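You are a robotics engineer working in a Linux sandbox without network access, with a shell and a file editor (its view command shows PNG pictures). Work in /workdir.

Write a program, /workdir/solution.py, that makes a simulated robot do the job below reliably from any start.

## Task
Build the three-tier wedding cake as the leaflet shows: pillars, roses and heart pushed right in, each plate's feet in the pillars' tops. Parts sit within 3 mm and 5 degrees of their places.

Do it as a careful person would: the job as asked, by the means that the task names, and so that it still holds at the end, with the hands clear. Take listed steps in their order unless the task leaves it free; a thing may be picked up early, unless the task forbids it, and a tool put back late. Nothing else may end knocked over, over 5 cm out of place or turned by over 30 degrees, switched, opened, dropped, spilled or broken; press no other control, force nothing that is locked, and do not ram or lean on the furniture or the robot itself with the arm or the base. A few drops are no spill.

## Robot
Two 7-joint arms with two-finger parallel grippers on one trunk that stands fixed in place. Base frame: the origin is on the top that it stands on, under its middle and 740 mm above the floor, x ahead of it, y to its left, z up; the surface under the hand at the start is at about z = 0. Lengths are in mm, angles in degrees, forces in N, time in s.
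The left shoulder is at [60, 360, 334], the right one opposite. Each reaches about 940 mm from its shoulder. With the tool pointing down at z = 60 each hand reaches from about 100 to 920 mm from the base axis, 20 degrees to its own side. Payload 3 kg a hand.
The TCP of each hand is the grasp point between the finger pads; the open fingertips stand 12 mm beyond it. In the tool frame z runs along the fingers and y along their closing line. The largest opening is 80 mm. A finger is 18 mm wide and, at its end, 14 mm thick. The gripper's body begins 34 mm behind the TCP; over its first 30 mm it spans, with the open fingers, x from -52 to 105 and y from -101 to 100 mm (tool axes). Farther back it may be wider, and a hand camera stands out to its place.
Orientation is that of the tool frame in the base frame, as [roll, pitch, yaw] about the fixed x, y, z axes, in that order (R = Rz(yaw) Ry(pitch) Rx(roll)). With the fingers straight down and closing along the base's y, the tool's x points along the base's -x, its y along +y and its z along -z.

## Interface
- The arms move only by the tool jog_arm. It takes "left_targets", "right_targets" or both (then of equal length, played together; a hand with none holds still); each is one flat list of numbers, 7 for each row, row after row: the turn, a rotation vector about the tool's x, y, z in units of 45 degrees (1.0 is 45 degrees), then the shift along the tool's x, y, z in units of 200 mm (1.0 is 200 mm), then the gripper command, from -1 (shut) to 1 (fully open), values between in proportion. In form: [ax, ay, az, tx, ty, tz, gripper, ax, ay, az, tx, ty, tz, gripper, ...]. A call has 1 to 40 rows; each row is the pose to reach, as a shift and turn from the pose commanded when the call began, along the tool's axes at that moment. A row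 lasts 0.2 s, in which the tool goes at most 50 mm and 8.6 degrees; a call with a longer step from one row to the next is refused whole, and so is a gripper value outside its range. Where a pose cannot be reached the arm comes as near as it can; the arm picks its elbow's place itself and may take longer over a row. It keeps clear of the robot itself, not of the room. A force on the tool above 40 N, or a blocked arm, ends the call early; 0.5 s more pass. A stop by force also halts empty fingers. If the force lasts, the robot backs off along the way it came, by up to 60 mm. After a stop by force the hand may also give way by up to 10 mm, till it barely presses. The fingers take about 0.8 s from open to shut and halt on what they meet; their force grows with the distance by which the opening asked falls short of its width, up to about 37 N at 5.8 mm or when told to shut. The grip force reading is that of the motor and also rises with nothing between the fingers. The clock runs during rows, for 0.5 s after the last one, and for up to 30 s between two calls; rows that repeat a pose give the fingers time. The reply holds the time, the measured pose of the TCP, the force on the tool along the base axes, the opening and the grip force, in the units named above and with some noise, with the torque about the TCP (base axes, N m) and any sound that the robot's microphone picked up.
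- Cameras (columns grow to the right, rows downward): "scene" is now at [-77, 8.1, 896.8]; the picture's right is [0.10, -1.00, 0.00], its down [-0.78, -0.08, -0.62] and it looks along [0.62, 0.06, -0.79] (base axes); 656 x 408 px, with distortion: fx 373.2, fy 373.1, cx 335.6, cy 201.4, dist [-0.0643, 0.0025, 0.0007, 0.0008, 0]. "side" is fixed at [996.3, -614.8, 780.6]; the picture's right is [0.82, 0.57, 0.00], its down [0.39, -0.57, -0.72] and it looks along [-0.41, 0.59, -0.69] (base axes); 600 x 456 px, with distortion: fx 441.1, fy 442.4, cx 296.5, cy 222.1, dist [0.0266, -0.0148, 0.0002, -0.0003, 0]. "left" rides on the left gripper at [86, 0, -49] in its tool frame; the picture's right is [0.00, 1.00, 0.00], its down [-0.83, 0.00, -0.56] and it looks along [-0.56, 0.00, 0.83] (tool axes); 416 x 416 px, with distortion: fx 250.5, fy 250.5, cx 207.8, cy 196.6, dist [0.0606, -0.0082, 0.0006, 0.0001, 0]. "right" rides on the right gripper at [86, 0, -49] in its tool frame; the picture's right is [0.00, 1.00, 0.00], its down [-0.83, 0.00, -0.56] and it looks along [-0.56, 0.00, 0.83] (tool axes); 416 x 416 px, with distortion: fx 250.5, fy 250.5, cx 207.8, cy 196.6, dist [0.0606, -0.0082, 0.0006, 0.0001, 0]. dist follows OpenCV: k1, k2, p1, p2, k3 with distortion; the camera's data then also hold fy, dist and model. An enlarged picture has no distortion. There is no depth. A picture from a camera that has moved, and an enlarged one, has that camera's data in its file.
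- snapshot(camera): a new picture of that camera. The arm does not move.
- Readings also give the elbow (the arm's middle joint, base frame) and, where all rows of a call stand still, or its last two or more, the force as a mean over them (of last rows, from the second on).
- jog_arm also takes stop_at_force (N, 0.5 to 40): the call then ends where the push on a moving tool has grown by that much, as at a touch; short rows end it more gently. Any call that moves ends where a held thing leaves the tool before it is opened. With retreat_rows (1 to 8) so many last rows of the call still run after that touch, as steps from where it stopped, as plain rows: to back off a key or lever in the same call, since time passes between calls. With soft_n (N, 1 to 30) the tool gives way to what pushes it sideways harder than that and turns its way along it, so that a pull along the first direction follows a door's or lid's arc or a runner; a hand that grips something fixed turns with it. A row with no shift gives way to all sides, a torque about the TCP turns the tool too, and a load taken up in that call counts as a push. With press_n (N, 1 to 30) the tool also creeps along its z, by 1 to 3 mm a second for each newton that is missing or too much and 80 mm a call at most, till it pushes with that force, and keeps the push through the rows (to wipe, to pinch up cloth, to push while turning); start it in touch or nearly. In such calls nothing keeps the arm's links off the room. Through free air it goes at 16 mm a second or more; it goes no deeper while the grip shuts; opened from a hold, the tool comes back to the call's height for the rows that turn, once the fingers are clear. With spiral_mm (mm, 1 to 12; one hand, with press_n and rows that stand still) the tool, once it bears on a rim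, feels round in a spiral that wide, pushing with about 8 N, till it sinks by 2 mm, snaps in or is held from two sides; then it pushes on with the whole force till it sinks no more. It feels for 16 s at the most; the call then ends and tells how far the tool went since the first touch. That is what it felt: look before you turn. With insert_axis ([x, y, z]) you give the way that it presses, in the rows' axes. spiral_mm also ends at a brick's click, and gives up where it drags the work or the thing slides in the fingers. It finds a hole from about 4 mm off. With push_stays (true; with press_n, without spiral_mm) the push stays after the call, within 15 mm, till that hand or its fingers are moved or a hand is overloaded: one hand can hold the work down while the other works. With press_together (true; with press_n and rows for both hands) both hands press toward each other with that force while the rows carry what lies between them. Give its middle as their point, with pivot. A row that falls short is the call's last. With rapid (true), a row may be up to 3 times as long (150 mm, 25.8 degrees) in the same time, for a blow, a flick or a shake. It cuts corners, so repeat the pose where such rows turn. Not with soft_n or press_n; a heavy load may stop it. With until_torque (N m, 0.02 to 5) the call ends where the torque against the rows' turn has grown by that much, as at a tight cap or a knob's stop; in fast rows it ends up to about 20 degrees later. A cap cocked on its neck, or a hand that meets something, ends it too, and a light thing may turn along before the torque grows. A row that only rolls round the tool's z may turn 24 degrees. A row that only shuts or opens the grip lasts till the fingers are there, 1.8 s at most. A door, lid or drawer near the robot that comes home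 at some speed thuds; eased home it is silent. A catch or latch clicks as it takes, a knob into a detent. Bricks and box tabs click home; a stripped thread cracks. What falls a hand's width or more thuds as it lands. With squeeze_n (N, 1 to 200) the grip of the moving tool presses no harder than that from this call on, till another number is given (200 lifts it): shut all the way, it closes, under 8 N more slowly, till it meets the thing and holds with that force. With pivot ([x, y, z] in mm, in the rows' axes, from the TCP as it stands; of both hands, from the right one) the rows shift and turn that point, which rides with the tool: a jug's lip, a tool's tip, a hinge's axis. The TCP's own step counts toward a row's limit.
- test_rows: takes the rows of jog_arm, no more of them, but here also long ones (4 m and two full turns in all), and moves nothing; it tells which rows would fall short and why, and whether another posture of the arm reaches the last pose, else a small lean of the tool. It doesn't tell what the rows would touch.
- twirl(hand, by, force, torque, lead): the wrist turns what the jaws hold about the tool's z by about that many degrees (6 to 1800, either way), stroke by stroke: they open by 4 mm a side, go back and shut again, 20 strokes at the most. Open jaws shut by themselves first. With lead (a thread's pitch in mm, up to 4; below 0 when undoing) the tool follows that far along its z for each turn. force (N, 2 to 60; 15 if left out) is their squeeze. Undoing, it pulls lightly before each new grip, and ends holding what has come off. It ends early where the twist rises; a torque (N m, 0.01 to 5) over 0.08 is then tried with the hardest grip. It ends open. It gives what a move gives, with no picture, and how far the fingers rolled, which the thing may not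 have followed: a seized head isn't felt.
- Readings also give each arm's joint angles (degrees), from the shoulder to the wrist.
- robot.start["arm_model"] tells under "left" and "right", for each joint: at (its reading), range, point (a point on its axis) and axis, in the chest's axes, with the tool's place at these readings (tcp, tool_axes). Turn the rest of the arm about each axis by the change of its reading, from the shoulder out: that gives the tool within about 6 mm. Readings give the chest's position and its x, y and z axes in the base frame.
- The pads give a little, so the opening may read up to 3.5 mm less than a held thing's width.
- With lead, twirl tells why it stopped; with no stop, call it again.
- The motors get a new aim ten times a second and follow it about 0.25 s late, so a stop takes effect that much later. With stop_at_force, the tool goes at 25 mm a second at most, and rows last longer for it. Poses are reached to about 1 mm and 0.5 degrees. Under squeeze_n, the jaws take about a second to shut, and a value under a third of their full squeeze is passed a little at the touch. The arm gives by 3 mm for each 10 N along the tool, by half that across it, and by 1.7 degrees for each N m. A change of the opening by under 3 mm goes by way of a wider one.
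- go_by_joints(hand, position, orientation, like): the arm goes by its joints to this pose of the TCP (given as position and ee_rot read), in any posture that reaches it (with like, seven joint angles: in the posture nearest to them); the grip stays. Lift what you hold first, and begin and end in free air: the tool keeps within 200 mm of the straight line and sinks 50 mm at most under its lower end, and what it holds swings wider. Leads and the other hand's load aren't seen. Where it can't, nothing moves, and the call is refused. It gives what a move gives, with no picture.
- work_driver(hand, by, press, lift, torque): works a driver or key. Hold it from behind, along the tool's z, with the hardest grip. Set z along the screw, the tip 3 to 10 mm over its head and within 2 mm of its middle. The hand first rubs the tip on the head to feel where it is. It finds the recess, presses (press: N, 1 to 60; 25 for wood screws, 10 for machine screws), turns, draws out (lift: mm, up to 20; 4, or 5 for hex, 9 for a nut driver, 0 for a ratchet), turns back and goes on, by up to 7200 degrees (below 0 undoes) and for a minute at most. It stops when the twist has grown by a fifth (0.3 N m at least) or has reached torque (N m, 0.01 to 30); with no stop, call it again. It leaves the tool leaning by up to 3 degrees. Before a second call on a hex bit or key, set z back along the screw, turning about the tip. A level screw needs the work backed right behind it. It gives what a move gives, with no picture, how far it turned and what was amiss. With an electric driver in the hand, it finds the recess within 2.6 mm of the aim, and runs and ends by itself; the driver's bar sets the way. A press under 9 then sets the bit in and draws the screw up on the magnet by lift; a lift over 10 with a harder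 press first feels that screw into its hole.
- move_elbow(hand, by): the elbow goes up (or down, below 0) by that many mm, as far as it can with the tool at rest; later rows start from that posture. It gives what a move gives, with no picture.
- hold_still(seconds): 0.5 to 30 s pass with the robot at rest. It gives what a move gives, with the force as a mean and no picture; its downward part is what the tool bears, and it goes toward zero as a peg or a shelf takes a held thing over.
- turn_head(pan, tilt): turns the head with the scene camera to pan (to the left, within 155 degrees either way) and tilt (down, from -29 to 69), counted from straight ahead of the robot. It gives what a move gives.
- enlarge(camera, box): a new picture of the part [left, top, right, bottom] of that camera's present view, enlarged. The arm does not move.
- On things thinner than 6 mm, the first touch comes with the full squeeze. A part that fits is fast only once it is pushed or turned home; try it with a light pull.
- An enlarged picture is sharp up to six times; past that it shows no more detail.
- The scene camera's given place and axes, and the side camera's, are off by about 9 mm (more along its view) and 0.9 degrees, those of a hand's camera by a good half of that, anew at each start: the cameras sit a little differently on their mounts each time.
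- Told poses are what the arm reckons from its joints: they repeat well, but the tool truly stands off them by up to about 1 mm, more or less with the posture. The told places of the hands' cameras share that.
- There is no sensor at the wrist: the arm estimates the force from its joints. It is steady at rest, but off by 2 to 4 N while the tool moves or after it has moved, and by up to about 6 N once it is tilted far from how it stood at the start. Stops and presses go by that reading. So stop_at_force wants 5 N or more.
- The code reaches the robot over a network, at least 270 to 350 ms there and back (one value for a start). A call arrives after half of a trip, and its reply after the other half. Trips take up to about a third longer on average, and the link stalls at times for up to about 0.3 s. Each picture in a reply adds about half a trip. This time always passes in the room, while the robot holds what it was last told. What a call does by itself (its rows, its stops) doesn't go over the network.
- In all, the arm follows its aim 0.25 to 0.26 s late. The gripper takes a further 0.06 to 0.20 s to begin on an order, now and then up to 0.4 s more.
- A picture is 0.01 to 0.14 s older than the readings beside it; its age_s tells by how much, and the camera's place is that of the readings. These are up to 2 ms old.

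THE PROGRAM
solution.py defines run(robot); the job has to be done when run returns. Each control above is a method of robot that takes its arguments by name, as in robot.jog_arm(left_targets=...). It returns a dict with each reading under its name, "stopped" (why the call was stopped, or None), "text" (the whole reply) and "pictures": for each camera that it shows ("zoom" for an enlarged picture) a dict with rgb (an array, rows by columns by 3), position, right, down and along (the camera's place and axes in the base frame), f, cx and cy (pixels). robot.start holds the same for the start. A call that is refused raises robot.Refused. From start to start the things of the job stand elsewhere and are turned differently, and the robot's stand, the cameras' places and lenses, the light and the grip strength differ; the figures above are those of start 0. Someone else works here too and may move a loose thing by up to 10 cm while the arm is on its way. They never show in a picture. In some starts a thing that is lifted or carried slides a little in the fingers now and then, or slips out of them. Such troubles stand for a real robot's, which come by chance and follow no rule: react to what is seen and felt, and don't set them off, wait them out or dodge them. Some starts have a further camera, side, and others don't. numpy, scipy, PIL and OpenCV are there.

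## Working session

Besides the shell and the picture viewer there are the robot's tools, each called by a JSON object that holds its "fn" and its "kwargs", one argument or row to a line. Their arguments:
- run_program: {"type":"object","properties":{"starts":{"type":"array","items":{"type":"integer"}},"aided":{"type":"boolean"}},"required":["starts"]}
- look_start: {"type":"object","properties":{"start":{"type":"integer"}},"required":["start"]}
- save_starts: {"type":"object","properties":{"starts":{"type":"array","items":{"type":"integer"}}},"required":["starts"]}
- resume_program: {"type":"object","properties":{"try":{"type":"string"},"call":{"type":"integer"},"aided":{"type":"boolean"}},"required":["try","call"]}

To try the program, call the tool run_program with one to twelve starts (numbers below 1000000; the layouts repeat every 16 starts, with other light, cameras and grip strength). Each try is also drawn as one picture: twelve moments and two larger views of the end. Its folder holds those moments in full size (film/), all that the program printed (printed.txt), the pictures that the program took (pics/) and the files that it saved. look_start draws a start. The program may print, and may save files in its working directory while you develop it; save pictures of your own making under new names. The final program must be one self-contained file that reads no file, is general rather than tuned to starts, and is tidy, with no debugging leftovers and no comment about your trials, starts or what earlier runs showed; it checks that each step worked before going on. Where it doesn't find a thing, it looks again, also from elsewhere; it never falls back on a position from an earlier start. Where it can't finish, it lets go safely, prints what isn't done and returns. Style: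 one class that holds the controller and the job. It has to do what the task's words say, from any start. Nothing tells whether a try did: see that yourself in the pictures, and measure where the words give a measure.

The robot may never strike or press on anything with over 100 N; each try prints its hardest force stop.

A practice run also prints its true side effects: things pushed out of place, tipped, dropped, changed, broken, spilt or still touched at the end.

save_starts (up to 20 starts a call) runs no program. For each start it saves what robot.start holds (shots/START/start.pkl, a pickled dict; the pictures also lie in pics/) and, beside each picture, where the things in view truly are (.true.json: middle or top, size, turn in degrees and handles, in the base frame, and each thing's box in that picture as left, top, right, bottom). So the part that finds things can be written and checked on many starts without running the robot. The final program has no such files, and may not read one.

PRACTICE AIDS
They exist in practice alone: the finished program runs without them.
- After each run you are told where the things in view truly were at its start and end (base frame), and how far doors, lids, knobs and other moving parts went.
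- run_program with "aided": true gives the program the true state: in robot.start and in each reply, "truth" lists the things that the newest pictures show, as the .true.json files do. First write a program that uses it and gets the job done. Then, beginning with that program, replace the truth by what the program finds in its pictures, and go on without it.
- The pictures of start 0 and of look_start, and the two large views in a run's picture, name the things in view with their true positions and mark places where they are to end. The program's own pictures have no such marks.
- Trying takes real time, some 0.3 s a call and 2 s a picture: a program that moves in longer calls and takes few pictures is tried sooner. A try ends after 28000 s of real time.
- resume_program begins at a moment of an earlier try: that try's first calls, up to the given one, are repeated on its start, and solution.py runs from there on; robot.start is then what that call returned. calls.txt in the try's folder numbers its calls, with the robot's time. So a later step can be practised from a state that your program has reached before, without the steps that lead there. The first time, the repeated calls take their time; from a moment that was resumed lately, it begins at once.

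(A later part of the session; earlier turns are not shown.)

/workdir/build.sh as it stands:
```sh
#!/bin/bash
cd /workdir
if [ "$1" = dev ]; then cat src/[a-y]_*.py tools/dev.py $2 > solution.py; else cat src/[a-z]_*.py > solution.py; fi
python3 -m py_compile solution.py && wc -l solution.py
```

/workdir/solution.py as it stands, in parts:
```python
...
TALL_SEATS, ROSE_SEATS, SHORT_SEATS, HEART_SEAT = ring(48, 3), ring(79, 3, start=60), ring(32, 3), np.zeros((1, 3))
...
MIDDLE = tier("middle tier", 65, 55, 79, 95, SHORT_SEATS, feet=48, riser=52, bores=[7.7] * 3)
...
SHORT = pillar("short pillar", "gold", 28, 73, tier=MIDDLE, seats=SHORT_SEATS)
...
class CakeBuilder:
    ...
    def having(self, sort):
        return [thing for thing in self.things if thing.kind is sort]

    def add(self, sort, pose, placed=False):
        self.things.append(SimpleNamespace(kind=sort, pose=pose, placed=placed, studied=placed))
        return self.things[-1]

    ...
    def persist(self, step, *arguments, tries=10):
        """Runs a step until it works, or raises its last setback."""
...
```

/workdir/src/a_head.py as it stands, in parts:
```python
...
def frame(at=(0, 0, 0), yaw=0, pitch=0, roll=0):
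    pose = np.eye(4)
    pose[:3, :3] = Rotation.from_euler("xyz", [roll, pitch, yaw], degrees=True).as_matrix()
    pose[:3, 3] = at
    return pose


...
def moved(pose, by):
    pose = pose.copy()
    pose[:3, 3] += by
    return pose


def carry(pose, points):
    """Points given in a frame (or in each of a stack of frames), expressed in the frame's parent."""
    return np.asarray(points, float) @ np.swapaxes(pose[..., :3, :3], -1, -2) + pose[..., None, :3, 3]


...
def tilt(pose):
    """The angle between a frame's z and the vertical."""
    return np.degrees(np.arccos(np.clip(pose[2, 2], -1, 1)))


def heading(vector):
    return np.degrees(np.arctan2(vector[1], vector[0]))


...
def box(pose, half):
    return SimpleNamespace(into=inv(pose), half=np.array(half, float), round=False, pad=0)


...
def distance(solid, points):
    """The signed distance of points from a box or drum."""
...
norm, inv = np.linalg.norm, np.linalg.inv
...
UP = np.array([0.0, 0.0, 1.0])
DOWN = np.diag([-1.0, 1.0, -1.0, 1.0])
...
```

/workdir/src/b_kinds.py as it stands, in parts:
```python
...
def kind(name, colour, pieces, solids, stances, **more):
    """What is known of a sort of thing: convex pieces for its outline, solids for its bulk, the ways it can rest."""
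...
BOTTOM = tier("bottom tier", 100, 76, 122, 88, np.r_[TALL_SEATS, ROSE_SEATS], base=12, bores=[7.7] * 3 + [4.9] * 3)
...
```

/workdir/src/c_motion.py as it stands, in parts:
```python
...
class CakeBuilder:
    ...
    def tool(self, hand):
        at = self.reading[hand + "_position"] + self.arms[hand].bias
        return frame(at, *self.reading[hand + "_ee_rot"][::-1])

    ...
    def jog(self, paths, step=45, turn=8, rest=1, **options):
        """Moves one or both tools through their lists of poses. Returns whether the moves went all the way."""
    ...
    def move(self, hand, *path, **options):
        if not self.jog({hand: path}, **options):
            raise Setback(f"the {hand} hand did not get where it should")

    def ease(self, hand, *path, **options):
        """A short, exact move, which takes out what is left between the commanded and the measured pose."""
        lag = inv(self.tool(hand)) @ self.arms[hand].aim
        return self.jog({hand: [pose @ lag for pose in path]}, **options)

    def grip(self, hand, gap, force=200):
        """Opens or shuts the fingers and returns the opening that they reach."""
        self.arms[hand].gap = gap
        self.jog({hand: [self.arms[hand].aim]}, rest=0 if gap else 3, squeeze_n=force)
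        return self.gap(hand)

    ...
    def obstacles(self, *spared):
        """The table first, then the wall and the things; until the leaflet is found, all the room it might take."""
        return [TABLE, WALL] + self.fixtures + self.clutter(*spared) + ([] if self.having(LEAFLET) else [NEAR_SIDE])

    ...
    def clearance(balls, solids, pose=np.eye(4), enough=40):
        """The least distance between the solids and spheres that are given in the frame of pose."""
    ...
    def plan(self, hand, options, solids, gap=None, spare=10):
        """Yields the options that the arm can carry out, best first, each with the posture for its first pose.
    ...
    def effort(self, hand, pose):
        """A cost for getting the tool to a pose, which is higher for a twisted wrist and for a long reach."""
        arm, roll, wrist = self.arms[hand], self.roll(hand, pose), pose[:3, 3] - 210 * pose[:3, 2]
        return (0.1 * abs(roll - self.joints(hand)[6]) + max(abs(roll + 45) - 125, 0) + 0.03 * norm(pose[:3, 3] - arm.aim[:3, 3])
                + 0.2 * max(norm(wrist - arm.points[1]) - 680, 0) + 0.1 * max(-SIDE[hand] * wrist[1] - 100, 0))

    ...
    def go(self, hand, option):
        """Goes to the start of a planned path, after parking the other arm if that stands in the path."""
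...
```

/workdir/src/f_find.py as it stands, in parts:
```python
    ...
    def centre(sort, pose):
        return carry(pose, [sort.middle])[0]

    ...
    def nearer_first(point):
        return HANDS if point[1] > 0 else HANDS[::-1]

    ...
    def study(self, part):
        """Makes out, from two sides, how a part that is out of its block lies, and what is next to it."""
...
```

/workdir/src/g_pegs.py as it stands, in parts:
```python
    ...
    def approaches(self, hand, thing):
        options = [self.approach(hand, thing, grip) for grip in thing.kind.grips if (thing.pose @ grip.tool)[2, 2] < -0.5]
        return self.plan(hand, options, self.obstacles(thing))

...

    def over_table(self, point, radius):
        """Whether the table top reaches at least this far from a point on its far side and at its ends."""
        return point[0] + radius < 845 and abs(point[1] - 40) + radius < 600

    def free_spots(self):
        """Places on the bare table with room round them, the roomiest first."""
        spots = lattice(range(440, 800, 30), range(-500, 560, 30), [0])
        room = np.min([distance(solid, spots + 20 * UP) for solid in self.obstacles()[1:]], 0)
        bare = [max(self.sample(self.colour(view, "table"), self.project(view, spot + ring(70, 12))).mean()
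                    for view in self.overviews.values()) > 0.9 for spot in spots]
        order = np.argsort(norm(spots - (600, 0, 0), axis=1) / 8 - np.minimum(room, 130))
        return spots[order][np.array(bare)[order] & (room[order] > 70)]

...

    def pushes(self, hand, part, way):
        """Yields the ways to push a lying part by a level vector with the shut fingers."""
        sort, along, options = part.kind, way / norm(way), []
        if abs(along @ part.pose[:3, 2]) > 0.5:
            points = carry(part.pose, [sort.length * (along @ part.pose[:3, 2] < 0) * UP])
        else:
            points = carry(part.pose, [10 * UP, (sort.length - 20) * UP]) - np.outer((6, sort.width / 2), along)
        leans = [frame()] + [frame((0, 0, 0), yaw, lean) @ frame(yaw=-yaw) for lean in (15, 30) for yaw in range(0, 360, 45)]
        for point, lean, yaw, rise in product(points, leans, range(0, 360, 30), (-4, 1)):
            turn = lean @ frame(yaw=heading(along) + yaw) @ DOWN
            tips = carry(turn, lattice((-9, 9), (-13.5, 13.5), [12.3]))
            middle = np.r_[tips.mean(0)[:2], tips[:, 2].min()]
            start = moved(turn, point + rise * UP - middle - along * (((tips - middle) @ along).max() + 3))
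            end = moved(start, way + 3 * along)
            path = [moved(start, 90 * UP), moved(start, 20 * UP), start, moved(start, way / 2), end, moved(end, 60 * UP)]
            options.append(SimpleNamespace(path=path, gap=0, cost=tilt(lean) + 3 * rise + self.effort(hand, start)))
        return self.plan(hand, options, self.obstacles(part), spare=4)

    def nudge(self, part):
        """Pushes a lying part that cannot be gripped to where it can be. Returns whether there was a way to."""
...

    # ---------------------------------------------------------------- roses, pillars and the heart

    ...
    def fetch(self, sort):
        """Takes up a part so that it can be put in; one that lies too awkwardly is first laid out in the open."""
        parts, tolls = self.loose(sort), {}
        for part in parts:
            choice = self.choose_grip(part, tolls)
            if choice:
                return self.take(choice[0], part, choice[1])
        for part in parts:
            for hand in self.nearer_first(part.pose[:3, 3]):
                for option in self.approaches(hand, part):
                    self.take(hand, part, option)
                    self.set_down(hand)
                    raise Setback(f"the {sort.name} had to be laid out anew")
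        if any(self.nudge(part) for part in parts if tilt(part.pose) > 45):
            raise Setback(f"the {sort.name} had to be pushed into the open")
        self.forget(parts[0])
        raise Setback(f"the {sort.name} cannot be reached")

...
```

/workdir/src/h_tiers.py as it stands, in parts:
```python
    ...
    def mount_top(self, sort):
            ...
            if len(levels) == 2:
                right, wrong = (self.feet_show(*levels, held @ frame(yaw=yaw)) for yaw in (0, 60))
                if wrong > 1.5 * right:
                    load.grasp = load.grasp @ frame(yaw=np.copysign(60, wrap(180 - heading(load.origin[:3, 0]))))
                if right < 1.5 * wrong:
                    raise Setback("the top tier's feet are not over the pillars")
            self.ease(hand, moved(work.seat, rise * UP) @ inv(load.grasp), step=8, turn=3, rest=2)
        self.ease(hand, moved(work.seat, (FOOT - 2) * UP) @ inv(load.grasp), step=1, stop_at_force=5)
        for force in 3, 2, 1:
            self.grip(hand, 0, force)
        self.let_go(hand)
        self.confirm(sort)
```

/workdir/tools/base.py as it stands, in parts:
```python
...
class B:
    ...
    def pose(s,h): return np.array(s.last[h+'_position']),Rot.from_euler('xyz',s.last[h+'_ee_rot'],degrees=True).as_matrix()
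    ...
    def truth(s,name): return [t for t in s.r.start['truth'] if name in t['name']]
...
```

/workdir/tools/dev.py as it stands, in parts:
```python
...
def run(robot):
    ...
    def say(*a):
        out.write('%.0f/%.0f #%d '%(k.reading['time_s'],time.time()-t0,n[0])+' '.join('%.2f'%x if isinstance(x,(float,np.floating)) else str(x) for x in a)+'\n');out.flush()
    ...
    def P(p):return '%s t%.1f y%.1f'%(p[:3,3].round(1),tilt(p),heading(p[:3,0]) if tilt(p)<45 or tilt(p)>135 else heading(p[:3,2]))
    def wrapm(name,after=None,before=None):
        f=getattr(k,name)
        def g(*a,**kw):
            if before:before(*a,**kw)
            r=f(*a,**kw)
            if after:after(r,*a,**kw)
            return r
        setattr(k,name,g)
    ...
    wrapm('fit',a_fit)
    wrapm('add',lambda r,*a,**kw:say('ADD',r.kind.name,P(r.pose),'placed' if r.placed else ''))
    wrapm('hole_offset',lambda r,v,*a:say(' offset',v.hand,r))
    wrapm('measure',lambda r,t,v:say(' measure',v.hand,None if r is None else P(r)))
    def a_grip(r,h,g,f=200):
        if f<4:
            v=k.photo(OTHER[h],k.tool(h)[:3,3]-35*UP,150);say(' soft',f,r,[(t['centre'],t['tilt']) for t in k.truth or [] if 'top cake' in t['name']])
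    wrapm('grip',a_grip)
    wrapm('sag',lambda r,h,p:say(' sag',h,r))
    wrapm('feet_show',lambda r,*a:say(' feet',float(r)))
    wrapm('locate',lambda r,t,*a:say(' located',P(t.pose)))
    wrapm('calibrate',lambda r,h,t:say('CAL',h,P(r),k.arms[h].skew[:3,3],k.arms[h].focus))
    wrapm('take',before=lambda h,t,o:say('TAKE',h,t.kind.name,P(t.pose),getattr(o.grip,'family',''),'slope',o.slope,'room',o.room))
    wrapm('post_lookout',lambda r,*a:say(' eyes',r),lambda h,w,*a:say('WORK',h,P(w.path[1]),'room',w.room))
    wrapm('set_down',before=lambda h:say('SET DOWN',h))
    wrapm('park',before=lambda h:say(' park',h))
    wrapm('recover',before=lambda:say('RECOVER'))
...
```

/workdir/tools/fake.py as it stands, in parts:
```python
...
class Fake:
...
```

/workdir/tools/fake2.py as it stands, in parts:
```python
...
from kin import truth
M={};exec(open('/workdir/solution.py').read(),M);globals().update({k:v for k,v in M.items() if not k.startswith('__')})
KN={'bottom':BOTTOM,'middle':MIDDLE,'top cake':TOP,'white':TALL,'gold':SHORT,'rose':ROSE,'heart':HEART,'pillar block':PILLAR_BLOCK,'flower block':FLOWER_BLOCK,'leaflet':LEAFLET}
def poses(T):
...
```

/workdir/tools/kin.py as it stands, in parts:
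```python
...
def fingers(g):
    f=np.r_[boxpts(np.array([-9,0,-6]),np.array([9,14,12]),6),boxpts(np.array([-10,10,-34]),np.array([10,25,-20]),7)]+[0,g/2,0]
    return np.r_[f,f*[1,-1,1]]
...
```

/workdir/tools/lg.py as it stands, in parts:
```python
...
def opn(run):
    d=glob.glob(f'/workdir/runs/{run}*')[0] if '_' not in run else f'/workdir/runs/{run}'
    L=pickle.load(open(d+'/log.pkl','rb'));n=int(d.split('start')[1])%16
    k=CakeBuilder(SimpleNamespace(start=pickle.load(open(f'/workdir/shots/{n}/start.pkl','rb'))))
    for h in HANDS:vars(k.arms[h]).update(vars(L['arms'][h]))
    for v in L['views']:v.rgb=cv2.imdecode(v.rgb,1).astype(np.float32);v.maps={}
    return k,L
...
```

```bash
cd /workdir && python3 - <<'E'
s=open('src/g_pegs.py').read()
a=s.index('    def pushes(');b=s.index('    # ---------------------------------------------------------------- roses, pillars')
s=s[:a]+'''    def drags(self, hand, part, way):
        """Yields the ways to drag a lying part by a level vector, under the tips of the shut fingers."""
        leans = [frame()] + [frame((0, 0, 0), yaw, lean) @ frame(yaw=-yaw) for lean in (12, 24) for yaw in range(0, 360, 45)]
        options = []
        for height, lean, yaw in product((part.kind.peg + 2, part.kind.length - 5), leans, range(0, 360, 30)):
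            start = moved(lean @ frame(yaw=yaw) @ DOWN, carry(part.pose, [height * UP])[0]) @ frame((0, 0, -25))
            path = [moved(start, shift) for shift in (90 * UP, 0, way / 2, way, way + 60 * UP)]
            options.append(SimpleNamespace(path=path, gap=0, cost=2 * tilt(lean) + self.effort(hand, start)))
        return self.plan(hand, options, self.obstacles(part), spare=8)

    def drag(self, hand, part, way, option):
        """Drags a lying part; sideways it rolls under the fingers at half their speed, so that takes several strokes."""
        arm, axis = self.arms[hand], part.pose[:3, 2] * (1, 1, 0)
        side = way - (way @ axis) * axis
        strokes = 1 + int(norm(side) / 12)
        arm.gap = 0
        self.go(hand, option)
        for stroke in range(min(strokes, 4)):
            start = moved(option.path[1], (stroke * way - side / 2) / strokes)
            self.ease(hand, moved(start, 10 * UP))
            self.ease(hand, start, step=2, stop_at_force=6)
            self.jog({hand: [arm.aim] * 4 + [moved(arm.aim, (way + side) / strokes)]}, step=2, press_n=6)
            arm.aim = self.tool(hand)
            self.move(hand, moved(arm.aim, 12 * UP))
            part.pose = moved(part.pose, way / strokes)
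        self.move(hand, moved(arm.aim, 50 * UP))
        self.study(part)

    def dislodge(self, part):
        """Drags a lying part that cannot be gripped toward where it can be. Returns whether there was a way to."""
        start, solids = part.pose, self.obstacles(part)[1:]
        for length, turn in product((22, 45, 90, 140), (0, 180, 90, 270, 45, 135, 225, 315)):
            way = carry(frame(yaw=heading(start[:3, 2]) + turn), [(length, 0, 0)])[0]
            rooms = [self.clearance(part.kind.bulk, solids, moved(start, way * share)) for share in (0, 0.15, 0.4, 0.7, 1)]
            if min(rooms) > min(rooms[0], 0) - 2 and distance(TABLE_TOP, [self.centre(part.kind, start) + way])[0] < -45:
                for hand in self.nearer_first(start[:3, 3]):
                    part.pose = moved(start, way)
                    helps = any(self.approaches(hand, part))
                    part.pose = start
                    option = helps and next(self.drags(hand, part, way), None)
                    if option:
                        self.drag(hand, part, way, option)
                        return True
        return False

'''+s[b:]
a=s.index('    def over_table');b=s.index('    def free_spots')
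s=s[:a]+s[b:]
s=s.replace('self.nudge(part)','self.dislodge(part)').replace('had to be pushed into','had to be dragged into')
open('src/g_pegs.py','w').write(s)
s=open('src/a_head.py').read()
s=s.replace('WALL = ','TABLE_TOP = box(frame((510, 40, 0)), (335, 600, 500))\nWALL = ')
open('src/a_head.py','w').write(s)
s=open('src/h_tiers.py').read()
s=s.replace('''        for force in 3, 2, 1:
            self.grip(hand, 0, force)
''','')
open('src/h_tiers.py','w').write(s)
s=open('tools/dev.py').read()
a=s.index('    def a_grip');b=s.index("    wrapm('sag'")
s=s[:a]+"    wrapm('drag',before=lambda h,p,w,o:say('DRAG',h,P(p.pose),w,P(o.path[1]),'room',o.room))\n"+s[b:]
open('tools/dev.py','w').write(s)
E
sed -i 's/k.nudge/k.dislodge/' tools/randlie.py; ./build.sh dev && cat tools/mkresume.py && grep -n "photo" runs/019_start8/trace.txt | awk -F'#' '{split($2,a," "); if(a[1]>=255 && a[1]<=270)print}' | cut -c1-120; python3 tools/fake2.py 8 15 2 4 | cut -c1-200
```

```text
1652 solution.py
"""mkresume.py RUN VIEW -> /tmp/resume.py (state at that picture, hands empty); then ./build.sh dev "/tmp/resume.py exp.py" and resume at the printed call"""
import sys,pickle,base64,numpy as np
L=pickle.load(open(f'/workdir/runs/{sys.argv[1]}/log.pkl','rb'));v=L['views'][int(sys.argv[2])]
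for a in L['arms'].values():a.camera=dict(a.camera,rgb=np.zeros((416,1),np.uint8))
ov=[L['views'][i] for i in getattr(v,'over',[])[:3] if i>=0]
S=dict(arms=L['arms'],things=v.things,aims=getattr(v,'aims',None),overviews=ov,fixtures=getattr(v,'fixtures',[]))
open('/tmp/resume.py','w').write('RESUME=%r\n'%base64.b64encode(pickle.dumps(S)).decode());print('call',v.call,v.stack,[(n,p) for n,_,p in v.things if p][-1:])
454:498/702 #256   photo 103 right ['mount_part', 'insert', 'pictures']
455:498/703 #257   photo 104 left ['mount_part', 'insert', 'pictures']
460:501/708 #259   photo 105 right ['mount_part', 'insert', 'pictures']
461:501/709 #260   photo 106 left ['mount_part', 'insert', 'pictures']
468:509/723 #264   photo 107 right ['persist', 'mount_part', 'insert']
469:509/725 #265   photo 108 left ['persist', 'mount_part', 'insert']
475:514/732 #267   photo 109 right ['loose', 'scan', 'look']
477:519/738 #269   photo 110 left ['loose', 'scan', 'look']
478:519/741 #270   photo 111 left ['loose', 'scan', 'take_stock']
8 unknown ['flower block']    fake: go_by_joints right [ -2. -47. -22. 143. -16.  81. -15.] [-27. -43.  -3. 144.  -2.  79. -29.]
   fake: go_by_joints right [ 46.  43.  17.  94. -46.  29.  58.] [ 83.  44. -23.  97.   9.  21.  24.]
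   fake: go_by_joints right [ 72.  24. -38.  85.  15.  76.  13.] [38. 20.  4. 85. -1. 75. 22.]
   fake: go_by_joints right [  1. -48. -24. 143. -18.  82. -13.] [-27. -43.  -3. 144.  -2.  79. -29.]
   fake: go_by_joints left [  3. -52.  11. 161.  24.  45. -32.] [ 16. -51.  -1. 162.   9.  42. -20.]
   fake: go_by_joints right [   9.   48.   26.   74.  -32.   60. -108.] [  27.   45.   -0.   75.   -9.   56. -118.]
Setback: the short pillar had to be dragged into the open
Setback: the short pillar had to be laid out anew
   fake: go_by_joints right [ -0. -47. -23. 143. -17.  82. -14.] [-27. -43.  -3. 144.  -2.  79. -29.]
   fake: go_by_joints left [  5. -49. -27. 143. -20.  83. -11.] [-27. -43.  -3. 144.  -2.  79. -29.]
   fake: go_by_joints right [ 18.  36.  31.  73. -18.  76. -11.] [ 37.  33.   3.  73.  -2.  74. -19.]
   fake: go_by_joints right [ -4. -46. -21. 144. -15.  81. -16.] [-27. -43.  -3. 144.  -2.  79. -29.]
   fake: go_by_joints right [  7. -35.  23. 136.  26.  52. -27.] [ 33. -32.   2. 137.   7.  48. -13.]
   fake: go_by_joints left [ -7. -45. -18. 144. -13.  80. -18.] [-27. -43.  -3. 144.  -2.  79. -29.]
   fake: go_by_joints right [ -2. -46. -22. 143. -16.  81. -15.] [-27. -43.  -3. 144.  -2.  79. -29.]
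The cake is built.
  sim 535 s, real 39 s, calls 190
15 unknown ['pillar block']    fake: go_by_joints left [-41. -43.   8. 144.   5.  79. -37.] [-27. -43.  -3. 144.  -2.  79. -29.]
   fake: go_by_joints right [  0. -47. -24. 143. -17.  82. -14.] [-27. -43.  -3. 144.  -2.  79. -29.]
Setback: the hands cannot get at the middle tier from both sides
   fake: go_by_joints right [ 19.  27.  35.  94. -17.  53.  -1.] [ 44.  23.   5.  95.   0.  51. -11.]
   fake: go_by_joints right [  0. -47. -24. 143. -17.  82. -13.] [-27. -43.  -3. 144.  -2.  79. -29.]
Setback: the hands cannot get at the middle tier from both sides
   fake: go_by_joints right [ 19.  27.  35.  94. -17.  53.  -1.] [ 44.  23.   5.  95.   0.  51. -11.]
   fake: go_by_joints right [  0. -47. -24. 143. -17.  82. -13.] [-27. -43.  -3. 144.  -2.  79. -29.]
Setback: the hands cannot get at the middle tier from both sides
   fake: go_by_joints right [ 19.  27.  35.  94. -17.  53.  -1.] [ 44.  23.   5.  95.   0.  51. -11.]
   fake: go_by_joints right [  0. -47. -24. 143. -17.  82. -13.] [-27. -43.  -3. 144.  -2.  79. -29.]
Setback: the hands cannot get at the middle tier from both sides
   fake: go_by_joints right [ 19.  27.  35.  94. -17.  53.  -1.] [ 44.  23.   5.  95.   0.  51. -11.]
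   fake: go_by_joints right [  0. -47. -24. 143. -17.  82. -13.] [-27. -43.  -3. 144.  -2.  79. -29.]
Setback: the hands cannot get at the middle tier from both sides
   fake: go_by_joints right [ 19.  27.  35.  94. -17.  53.  -1.] [ 44.  23.   5.  95.   0.  51. -11.]
   fake: go_by_joints right [  0. -47. -24. 143. -17.  82. -13.] [-27. -43.  -3. 144.  -2.  79. -29.]
Setback: the hands cannot get at the middle tier from both sides
   fake: go_by_joints right [ 19.  27.  35.  94. -17.  53.  -1.] [ 44.  23.   5.  95.   0.  51. -11.]
   fake: go_by_joints right [  0. -47. -24. 143. -17.  82. -13.] [-27. -43.  -3. 144.  -2.  79. -29.]
Setback: the hands cannot get at the middle tier from both sides
   fake: go_by_joints right [ 19.  27.  35.  94. -17.  53.  -1.] [ 44.  23.   5.  95.   0.  51. -11.]
   fake: go_by_joints right [  0. -47. -24. 143. -17.  82. -13.] [-27. -43.  -3. 144.  -2.  79. -29.]
Setback: the hands cannot get at the middle tier from both sides
   fake: go_by_joints right [ 19.  27.  35.  94. -17.  53.  -1.] [ 44.  23.   5.  95.   0.  51. -11.]
   fake: go_by_joints right [  0. -47. -24. 143. -17.  82. -13.] [-27. -43.  -3. 144.  -2.  79. -29.]
Setback: the hands cannot get at the middle tier from both sides
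   fake: go_by_joints right [ 19.  27.  35.  94. -17.  53.  -1.] [ 44.  23.   5.  95.   0.  51. -11.]
   fake: go_by_joints right [  0. -47. -24. 143. -17.  82. -13.] [-27. -43.  -3. 144.  -2.  79. -29.]
Setback: the hands cannot get at the middle tier from both sides
Giving up: the hands cannot get at the middle tier from both sides
Not done: middle tier, short pillar, top tier, heart
  sim 426 s, real 55 s, calls 117
2 unknown ['flower block'] Setback: the tall pillar had to be laid out anew
   fake: go_by_joints right [ 47.  15. -12. 122. -73.  12.  90.] [ -2.  20.  42. 121. -87.  25.  95.]
   fake: go_by_joints left [-46. -44.  11. 144.   8.  79. -39.] [-27. -43.  -3. 144.  -2.  79. -29.]
   fake: go_by_joints right [  9.  45.  60.  94. -46.  56.  21.] [51. 27.  6. 96. -3. 46. -2.]
   fake: go_by_joints right [  3. -48. -25. 143. -19.  82. -12.] [-27. -43.  -3. 144.  -2.  79. -29.]
   fake: go_by_joints right [ 31.  39.  25. 104. -27.  23.   6.] [ 50.  36.   6. 105.   1.  21. -13.]
   fake: go_by_joints right [ -7. -45. -18. 144. -13.  80. -18.] [-27. -43.  -3. 144.  -2.  79. -29.]
   fake: go_by_joints left [ 11. -48.  12. 160.  20.  41. -21.] [ 23. -47.   1. 160.   6.  39. -10.]
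   fake: go_by_joints left [ 43. -20. -33. 137.  19.  49. -76.] [ 10. -16.  -2. 136.  32.  53. -85.]
   fake: go_by_joints right [-12. -44. -15. 144. -10.  80. -21.] [-27. -43.  -3. 144.  -2.  79. -29.]
   fake: go_by_joints left [ -9. -45. -17. 144. -12.  80. -19.] [-27. -43.  -3. 144.  -2.  79. -29.]
   fake: go_by_joints right [ 10. -48.  40. 146.  15.  42.  24.] [ 41. -37.  13. 146. -20.  43.  49.]
   fake: go_by_joints left [ -7. -45. -18. 144. -13.  80. -18.] [-27. -43.  -3. 144.  -2.  79. -29.]
   fake: go_by_joints right [ 15. -53. -33. 143. -26.  86.  -4.] [-27. -43.  -3. 144.  -2.  79. -29.]
The cake is built.
  sim 510 s, real 27 s, calls 182
4 unknown ['pillar block', 'flower block'] Setback: the tall pillar had to be laid out anew
   fake: go_by_joints left [-52. -45.  16. 144.  11.  80. -42.] [-27. -43.  -3. 144.  -2.  79. -29.]
   fake: go_by_joints right [ -7. -45. -18. 144. -13.  80. -18.] [-27. -43.  -3. 144.  -2.  79. -29.]
   fake: go_by_joints right [ 36.  45.  23.  95. -40.  23.  30.] [56. 42.  2. 97. -7. 18.  9.]
   fake: go_by_joints right [ 14. -53. -32. 143. -25.  86.  -5.] [-27. -43.  -3. 144.  -2.  79. -29.]
   fake: go_by_joints left [  3. -50.  20. 159.  30.  44. -27.] [ 23. -47.   0. 160.   5.  39.  -9.]
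   fake: go_by_joints left [ 43. -22. -39. 137.  16.  51. -79.] [  4. -17.  -3. 136.  31.  57. -91.]
   fake: go_by_joints right [ -8. -45. -18. 144. -13.  80. -18.] [-27. -43.  -3. 144.  -2.  79. -29.]
   fake: go_by_joints left [-11. -44. -15. 144. -11.  80. -20.] [-27. -43.  -3. 144.  -2.  79. -29.]
   fake: go_by_joints left [ -7. -45. -18. 144. -13.  80. -18.] [-27. -43.  -3. 144.  -2.  79. -29.]
The cake is built.
  sim 494 s, real 29 s, calls 181
```

```bash
cd /workdir && sed -i "s/print('   fake: go_by_joints'.*np.round(like));/s.gbj=getattr(s,'gbj',0)+1;/" tools/fake.py && cp solution.py /tmp/sol_fake.py && sed -i "s#open('/workdir/solution.py')#open(os.environ.get('SOL','/workdir/solution.py'))#" tools/fake2.py && (SOL=/tmp/sol_fake.py nohup python3 tools/fake2.py 0 1 3 5 6 7 9 10 11 12 13 14 > /tmp/fake_all.txt 2>&1 &) ; python3 tools/mkresume.py 019_start8 108 && cat > /tmp/x.py <<'E'
def DEV(k):
    for i in range(2):
        for t in k.having(SHORT):
            if not t.placed:k.say('have',t.pose[:3,3])
        if sum(t.placed for t in k.having(SHORT))==1:k.add(SHORT,k.having(MIDDLE)[0].pose@frame(SHORT_SEATS[2]-28*UP),True)
    k.say([t.pose[:3,3].round() for t in k.having(SHORT)])
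    k.persist(k.mount_part,SHORT,tries=5)
E
PYTHONPATH=$PYTHONPATH:tools python3 -c "
from lg import *
k,L=opn('019_start8');v=L['views'][108]
print([(n,p[:3,3].round(),pl) for n,p,pl in v.things if 'short' in n or 'middle' in n],[p@frame(s) for n,p,pl in v.things if 'middle' in n for s in SHORT_SEATS][2][:3,3])"
```

```text
call 265 ['build', 'persist', 'mount_part', 'insert'] [('short pillar', True)]
[('short pillar', array([725., -12.,  13.]), False), ('middle tier', array([616., 101., 207.]), True), ('short pillar', array([632., 129., 179.]), True)] [631.64 128.64 207.  ]
```

```bash
cd /workdir && cat > /tmp/x.py <<'E'
def DEV(k):
    k.add(SHORT,frame((631.6,73.2,179)),True)
    k.persist(k.mount_part,SHORT,tries=5)
E
./build.sh dev "/tmp/resume.py /tmp/x.py"
```

```text
1656 solution.py
```

{"fn": "resume_program", "kwargs": {
  "try": "019_start8",
  "call": 265,
  "aided": true
}}

```text
start 8: the program ran to its end; ended at 698 s after 67 calls; force stops 0; side effects: none; picture: runs/020_start8/film.png
truly, at the start (base frame, mm): middle cake tier middle [496.0, 347.0, 62.0], turned 116.0 degrees; top cake tier middle [513.0, -114.0, 57.0], turned 81.0 degrees; heart topper middle [731.0, 495.0, 60.0], turned 87.0 degrees; tall white pillar middle [671.0, -212.0, 56.0], turned 76.0 degrees; short gold pillar middle [736.0, -294.0, 37.0], turned 123.0 degrees; sugar rose middle [722.0, 303.0, 47.0], turned 87.0 degrees; tall white pillar middle [686.0, -151.0, 56.0], turned 76.0 degrees; short gold pillar middle [744.0, -166.0, 53.0], turned 76.0 degrees; sugar rose middle [725.0, 367.0, 47.0], turned 87.0 degrees; tall white pillar middle [702.0, -90.0, 56.0], turned 76.0 degrees; short gold pillar middle [734.0, 23.0, 13.0], turned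 161.0 degrees; sugar rose middle [728.0, 431.0, 47.0], turned 87.0 degrees; narrow wooden riser middle [513.0, -114.0, 18.0], turned 81.0 degrees; pillar block middle [715.0, -158.0, 22.0], turned 76.0 degrees; wedding cake leaflet middle [288.0, -122.0, 133.0], turned 89.0 degrees; bottom cake tier middle [615.0, 100.0, 44.0], turned 90.0 degrees
truly, at the end (base frame, mm): middle cake tier middle [616.0, 101.0, 174.0], turned 90.0 degrees; top cake tier middle [513.0, -114.0, 57.0], turned 81.0 degrees; heart topper middle [731.0, 495.0, 60.0], turned 87.0 degrees; tall white pillar middle [639.0, 142.0, 100.0], turned 111.0 degrees; short gold pillar middle [632.0, 73.0, 216.0], turned 152.0 degrees; sugar rose middle [694.0, 100.0, 91.0], turned 58.0 degrees; tall white pillar middle [639.0, 59.0, 100.0], turned 91.0 degrees; short gold pillar middle [632.0, 129.0, 216.0], turned 91.0 degrees; sugar rose middle [576.0, 32.0, 91.0], turned 42.0 degrees; tall white pillar middle [567.0, 101.0, 100.0], turned 91.0 degrees; short gold pillar middle [750.0, -14.0, 13.0], turned -9.0 degrees; sugar rose middle [576.0, 169.0, 91.0], turned 57.0 degrees; pillar block middle [715.0, -158.0, 22.0], turned 76.0 degrees; narrow wooden riser middle [513.0, -114.0, 18.0], turned 81.0 degrees; bottom cake tier middle [615.0, 100.0, 44.0], turned 90.0 degrees; wedding cake leaflet middle [288.0, -122.0, 133.0], turned 89.0 degrees
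Setback: the short pillar had to be dragged into the open
Setback: the short pillar had to be dragged into the open
Setback: the short pillar cannot be reached
Setback: the short pillar had to be dragged into the open
Setback: the short pillar had to be dragged into the open
Traceback (most recent call last):
  File "solution.py", line 1648, in run
    DEV(k) if 'DEV' in globals() else k.build()
    ~~~^^^
  File "solution.py", line 1656, in DEV
    k.persist(k.mount_part,SHORT,tries=5)
    ~~~~~~~~~^^^^^^^^^^^^^^^^^^^^^^^^^^^^
  File "solution.py", line 1557, in persist
    raise Setback(reason)
<run_path>.Setback: the short pillar had to be dragged into the open
```

```bash
cd /workdir && grep -v "photo\| fit " runs/020_start8/trace.txt | cut -c1-170 | head -60; cat /tmp/fake_all.txt | uniq -c | cut -c1-150
```

```text
510/0 #0 ADD short pillar [631.6  73.2 179. ] t0.0 y0.0 placed
510/8 #0 DRAG right [724.9 -12.2  12.6] t89.9 y76.9 [-10.19 -43.83   0.  ] [735.4  13.3  37.1] t168.0 y-29.7 room 2.33
521/19 #1   . jog r 12 [735.8  13.1 256. ] t168.0 y-29.6 lag [0.53 0.18] F [0.5 1.4 0.8] gap 0.00 26.60 
523/22 #2   . jog r 4 [735.8  13.2 127. ] t168.0 y-29.7 lag [0.36 0.15] F [ 1.3  0.9 -0.8] gap 0.00 27.10 
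524/23 #3   . jog r 3 [735.   13.4  47.7] t168.1 y-29.6 lag [0.63 0.14] F [ 1.3  0.8 -0.4] gap 0.00 26.10 
526/26 #4   . jog r 7 [735.2  13.3  36.9] t168.1 y-29.6 lag [0.6  0.22] F [1.9 0.1 0. ] gap 0.00 26.70 
533/36 #5   . jog r 28 [725.5 -27.8  35.3] t167.8 y-29.6 lag [2.94 0.36] F [4.  3.8 6.9] gap 0.00 26.10 
534/38 #6   . jog r 2 [724.4 -30.1  44.1] t167.9 y-29.6 lag [4.09 0.4 ] F [ 2.   0.7 -0.4] gap 0.00 26.40 
536/40 #7   . jog r 3 [724.9 -29.3  94.1] t167.9 y-29.7 lag [3.58 0.39] F [ 2.5 -0.9  1. ] gap 0.00 26.60 
538/42 #8   . jog r 5 [751.3 -37.5 179.1] t170.5 y-30.1 lag [3.46 0.47] F [1.7 0.  1.4] gap 0.00 26.20 
539/44 #9   . go_ r 0 [752.  -36.6 182.3] t170.7 y-30.2 lag [0.52 0.3 ] F [ 0.8 -0.5  1.1] gap 0.00 26.70 
543/49 #11   . jog r 10 [711.1 -65.4 178.4] t175.5 y-100.4 lag [0.3  0.33] F [1.4 0.  0.4] gap 0.00 26.90 
543/52 #12 ADD short pillar [710.2 -34.9  13.9] t92.1 y71.6 
543/52 #12 SETBACK the short pillar had to be dragged into the open
543/52 #12 RECOVER
543/55 #12 DRAG right [710.2 -34.9  13.9] t92.1 y71.6 [ -6.95 -20.87   0.  ] [723.4 -10.1  37.3] t168.0 y-60.3 room 6.05
550/61 #13   . jog r 8 [722.8 -10.8 127.4] t167.8 y-60.3 lag [0.94 0.26] F [1.1 0.5 1. ] gap 0.00 27.00 
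552/64 #14   . go_ r 0 [723.2  -9.9 127.2] t167.9 y-60.4 lag [0.31 0.16] F [0.7 0.3 0.8] gap 0.00 26.30 
553/66 #15   . jog r 3 [722.9 -10.   46.6] t168.0 y-60.3 lag [1.02 0.07] F [2.1 0.5 0.9] gap 0.00 27.00 
555/68 #16   . jog r 6 [724.  -10.5  37.8] t168.0 y-60.3 lag [0.18 0.17] F [1.2 1.1 0. ] gap 0.00 26.60 
559/75 #17   . jog r 17 [717.4 -28.8  36.1] t168.0 y-60.2 lag [3.08 0.56] F [2.9 2.9 7.1] gap 0.00 26.50 
561/78 #18   . jog r 2 [716.6 -30.6  44.1] t168.0 y-60.3 lag [4.46 0.31] F [0.9 0.7 0.2] gap 0.00 26.50 
562/79 #19   . jog r 3 [717.1 -30.2  94.1] t168.0 y-60.3 lag [4.25 0.31] F [ 1.4 -0.4  0. ] gap 0.00 26.80 
564/82 #20   . jog r 5 [730.9 -49.7 177.9] t170.5 y-59.7 lag [4.07 0.54] F [1.3 0.9 0.1] gap 0.00 26.40 
566/84 #21   . go_ r 0 [730.9 -49.1 181.9] t170.5 y-59.8 lag [0.17 0.18] F [ 0.7  0.5 -0.3] gap 0.00 26.70 
571/91 #23   . jog r 17 [659.6 -79.9 164.5] t172.5 y-129.9 lag [0.37 0.05] F [1.4 0.3 1.3] gap 0.00 26.60 
571/94 #24 ADD short pillar [703.8 -42.8  14.6] t92.6 y70.3 
571/94 #24 SETBACK the short pillar had to be dragged into the open
571/94 #24 RECOVER
571/103 #24 SETBACK the short pillar cannot be reached
571/103 #24 RECOVER
585/116 #25   . jog r 12 [ 627.7 -150.4  389.3] t145.7 y-89.7 lag [0.3  0.26] F [0.6 1.9 1.3] gap 0.00 26.90 
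585/121 #27 ADD short pillar [738.   51.5  12.4] t89.4 y-110.1 
585/121 #27  park right
591/126 #28   . jog r 18 [ 340.3 -530.   420. ] t179.8 y-179.9 lag [0.26 0.24] F [ 1.5  0.1 -0.2] gap 0.00 26.80 
593/129 #29   . go_ r 0 [ 340.  -530.4  419.7] t179.7 y-179.8 lag [0.47 0.36] F [1.9 1.1 0.4] gap 0.00 26.70 
601/138 #30   . jog l 38 [761.5  15.4 187. ] t170.8 y0.3 lag [0.51 0.27] F [0.6 2.5 0.2] gap 59.70 0.00 
605/143 #32   . jog l 10 [750.9  90.7 235.7] t175.7 y70.7 lag [0.3  0.21] F [-0.3 -0.7 -0.7] gap 59.70 0.00 
605/146 #33 ADD short pillar [702.4 -43.8  13. ] t91.9 y69.9 
605/153 #33 DRAG right [702.4 -43.8  13. ] t91.9 y69.9 [ 84.51 -30.94   0.  ] [712.7 -20.9  36.4] t168.0 y-59.4 room 5.45
605/153 #33  park left
619/167 #34   . jog l 24 [339.7 529.8 419.7] t179.9 y180.0 lag [0.42 0.1 ] F [ 0.8  0.4 -0.7] gap 59.70 0.10 
621/170 #35   . go_ l 0 [339.5 530.1 420.1] t179.9 y179.9 lag [0.48 0.14] F [1.1 0.7 0.1] gap 59.70 0.20 
627/177 #36   . jog r 24 [712.  -20.2 125.9] t168.0 y-59.6 lag [1.16 0.23] F [1.1 0.6 0.3] gap 0.00 27.00 
628/179 #37   . jog r 3 [708.1 -19.8  47. ] t168.1 y-59.2 lag [0.28 0.12] F [1.2 0.2 1.2] gap 0.00 26.50 
630/181 #38   . jog r 7 [708.2 -19.3  37. ] t168.0 y-59.8 lag [1.01 0.26] F [2.4 0.5 3.1] gap 0.00 26.40 
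635/188 #39   . jog r 17 [728.9 -25.   36.4] t167.9 y-59.8 lag [1.55 0.27] F [ 1.  -0.7  7.5] gap 0.00 26.60 
636/190 #40   . jog r 2 [728.5 -25.8  45.1] t168.1 y-59.8 lag [3.42 0.22] F [0.7 0.1 1.3] gap 0.00 27.10 
637/191 #41   . jog r 2 [718.8 -23.3  46.3] t168.0 y-59.3 lag [3.64 0.34] F [0.1 0.  1. ] gap 0.00 26.30 
639/194 #42   . jog r 6 [718.1 -23.   37.2] t167.9 y-59.2 lag [2.98 0.42] F [1.1 0.8 1.2] gap 0.00 26.10 
643/201 #43   . jog r 17 [739.  -28.8  36.3] t167.8 y-59.2 lag [3.52 0.43] F [0.8 0.2 6.5] gap 0.00 26.80 
645/203 #44   . jog r 2 [738.8 -29.8  44.5] t167.9 y-59.2 lag [3.93 0.1 ] F [1.  0.5 0.4] gap 0.00 26.60 
646/204 #45   . jog r 2 [729.  -26.2  46.7] t168.1 y-59.8 lag [3.53 0.4 ] F [ 1.3 -0.1  0.1] gap 0.00 26.60 
648/207 #46   . jog r 7 [728.3 -26.6  36.6] t168.0 y-59.3 lag [3.31 0.36] F [1.1 0.9 1. ] gap 0.00 26.50 
652/213 #47   . jog r 17 [749.6 -33.3  35.3] t167.9 y-59.3 lag [4.62 0.23] F [0.9 1.  5. ] gap 0.00 26.70 
654/216 #48   . jog r 2 [749.  -33.2  43.8] t168.0 y-59.3 lag [3.55 0.2 ] F [1.1 0.9 0.4] gap 0.00 26.50 
655/218 #49   . jog r 2 [739.2 -31.2  46.7] t168.0 y-59.3 lag [3.29 0.33] F [2.4 0.6 0.2] gap 0.00 26.60 
657/220 #50   . jog r 7 [739.5 -30.5  35.7] t168.0 y-59.5 lag [3.92 0.18] F [1.  0.3 1.3] gap 0.00 26.80 
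661/227 #51   . jog r 17 [761.1 -34.1  25.4] t167.9 y-59.6 lag [14.65  0.06] F [2.1 2.2 4.8] gap 0.00 27.40 
662/229 #52   . jog r 2 [760.6 -34.6  33.4] t168.0 y-59.5 lag [4.06 0.18] F [1.3 1.7 1.2] gap 0.00 26.40 
      1 0 unknown ['flower block'] Setback: the tall pillar had to be laid out anew
      1 The cake is built.
      1   sim 499 s, real 32 s, calls 182
      1 1 unknown ['pillar block'] The cake is built.
      1   sim 447 s, real 30 s, calls 170
      1 3 unknown ['flower block'] The cake is built.
      1   sim 474 s, real 32 s, calls 174
      1 5 unknown ['leaflet', 'pillar block'] Setback: the hands cannot get at the middle tier from both sides
      9 Setback: the hands cannot get at the middle tier from both sides
      1 Giving up: the hands cannot get at the middle tier from both sides
      1 Not done: middle tier, short pillar, top tier, heart
      1   sim 427 s, real 36 s, calls 117
      1 6 unknown ['pillar block', 'flower block'] The cake is built.
      1   sim 468 s, real 32 s, calls 171
      1 7 unknown ['pillar block'] The cake is built.
      1   sim 452 s, real 39 s, calls 168
      1 9 unknown ['flower block'] The cake is built.
      1   sim 461 s, real 28 s, calls 171
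      1 10 unknown ['flower block'] Setback: the tall pillar had to be dragged into the open
      1 Setback: the tall pillar had to be laid out anew
      1 The cake is built.
      1   sim 551 s, real 45 s, calls 192
      1 11 unknown ['leaflet', 'flower block'] Setback: the hands cannot get at the middle tier from both sides
      9 Setback: the hands cannot get at the middle tier from both sides
      1 Giving up: the hands cannot get at the middle tier from both sides
      1 Not done: middle tier, short pillar, top tier, heart
      1   sim 269 s, real 44 s, calls 104
      1 12 unknown ['pillar block'] The cake is built.
      1   sim 475 s, real 35 s, calls 173
      1 13 unknown ['pillar block'] The cake is built.
      1   sim 482 s, real 36 s, calls 172
      1 14 unknown ['flower block'] Setback: the tall pillar had to be laid out anew
      1 Setback: the short pillar had to be laid out anew
      1 The cake is built.
      1   sim 554 s, real 37 s, calls 197
```

```bash
cd /workdir && grep -v "photo\| fit " runs/020_start8/trace.txt | cut -c1-170 | tail -n +61 | grep -v "go_"; cat > /tmp/t15.py <<'E'
src=open('/workdir/tools/fake2.py').read().split('def DEV')[0]
exec(src)
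N=15
k=CakeBuilder(Fake(N,M))
for s,P in poses(truth(N)):
    k.add(s,P,s is BOTTOM)
    if not s.peg:print(s.name,P[:3,3].round(),round(heading(P[:3,0])))
E
python3 /tmp/t15.py; grep -h -o '"name": "wedding[^}]*' shots/15/pics/*.true.json | head -3
```

```text
664/231 #53   . jog r 3 [760.7 -34.9  84.3] t168.0 y-59.5 lag [3.23 0.18] F [0.7 0.4 0.6] gap 0.00 26.50 
666/233 #54   . jog r 4 [773.4 -53.4 177.7] t170.5 y-59.8 lag [3.46 0.18] F [0.  1.9 0.8] gap 0.00 26.40 
670/240 #56   . jog r 17 [702.2 -85.1 159.7] t172.5 y-129.7 lag [3.85 0.2 ] F [1.5 1.1 1.8] gap 0.00 26.30 
670/243 #57 ADD short pillar [746.7 -41.7  13.2] t90.9 y82.4 
670/243 #57 SETBACK the short pillar had to be dragged into the open
670/243 #57 RECOVER
670/247 #57 DRAG right [746.7 -41.7  13.2] t90.9 y82.4 [ -2.93 -21.8    0.  ] [750.7 -17.2  37.2] t168.0 y-59.4 room 6.82
680/255 #58   . jog r 11 [750.4 -17.8 123.6] t168.0 y-59.2 lag [3.58 0.26] F [ 1.8 -0.1  0.9] gap 0.00 26.90 
681/257 #59   . jog r 3 [750.4 -17.2  47.3] t168.1 y-59.8 lag [3.44 0.16] F [ 0.8 -0.3  1.1] gap 0.00 26.90 
683/259 #60   . jog r 7 [751.  -17.5  37.2] t168.1 y-59.3 lag [3.37 0.31] F [2.2 0.2 0.7] gap 0.00 26.80 
688/266 #61   . jog r 17 [749.2 -36.   34.7] t167.7 y-59.1 lag [6.3 0.3] F [2.1 4.3 6.6] gap 0.00 27.30 
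689/268 #62   . jog r 2 [748.1 -38.3  42.8] t168.0 y-59.2 lag [4.66 0.31] F [0.9 0.2 1. ] gap 0.00 26.60 
690/270 #63   . jog r 3 [748.7 -37.3  93. ] t168.0 y-59.2 lag [3.95 0.31] F [1.3 1.2 1.4] gap 0.00 26.40 
692/272 #64   . jog r 5 [763.6 -57.3 178.5] t170.6 y-60.2 lag [4.01 0.44] F [1.6 0.7 0.3] gap 0.00 26.90 
697/278 #66   . jog r 17 [691.6 -87.6 160.6] t172.8 y-130.0 lag [4.05 0.42] F [ 1.2  0.4 -0.1] gap 0.00 26.80 
697/281 #67 ADD short pillar [745.4 -49.5  12.9] t90.8 y82.1 
697/281 #67 SETBACK the short pillar had to be dragged into the open
697/281 #67 SETBACK the short pillar had to be dragged into the open
697/281 #67 END MB 164 cpu 41.91
middle tier [591. 292.  95.] -177
top tier [ 545. -184.   85.] 166
bottom tier [615.  50.  88.] 180
leaflet [ 312. -283.    0.] -12
flower block [798. 313.  22.] 93
"name": "wedding cake leaflet", "centre": [312.0, -283.0, 133.0], "size": [420.0, 193.0, 265.0], "yaw": 78.0, "tilt": 0, "foot_top_z": [0.0, 265.0]
"name": "wedding cake leaflet", "centre": [312.0, -283.0, 133.0], "size": [420.0, 193.0, 265.0], "yaw": 78.0, "tilt": 0, "foot_top_z": [0.0, 265.0], "box": [51, -30, 435, 52]
"name": "wedding cake leaflet", "centre": [312.0, -283.0, 133.0], "size": [420.0, 193.0, 265.0], "yaw": 78.0, "tilt": 0, "foot_top_z": [0.0, 265.0], "box": [378, 251, 613, 361]
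```

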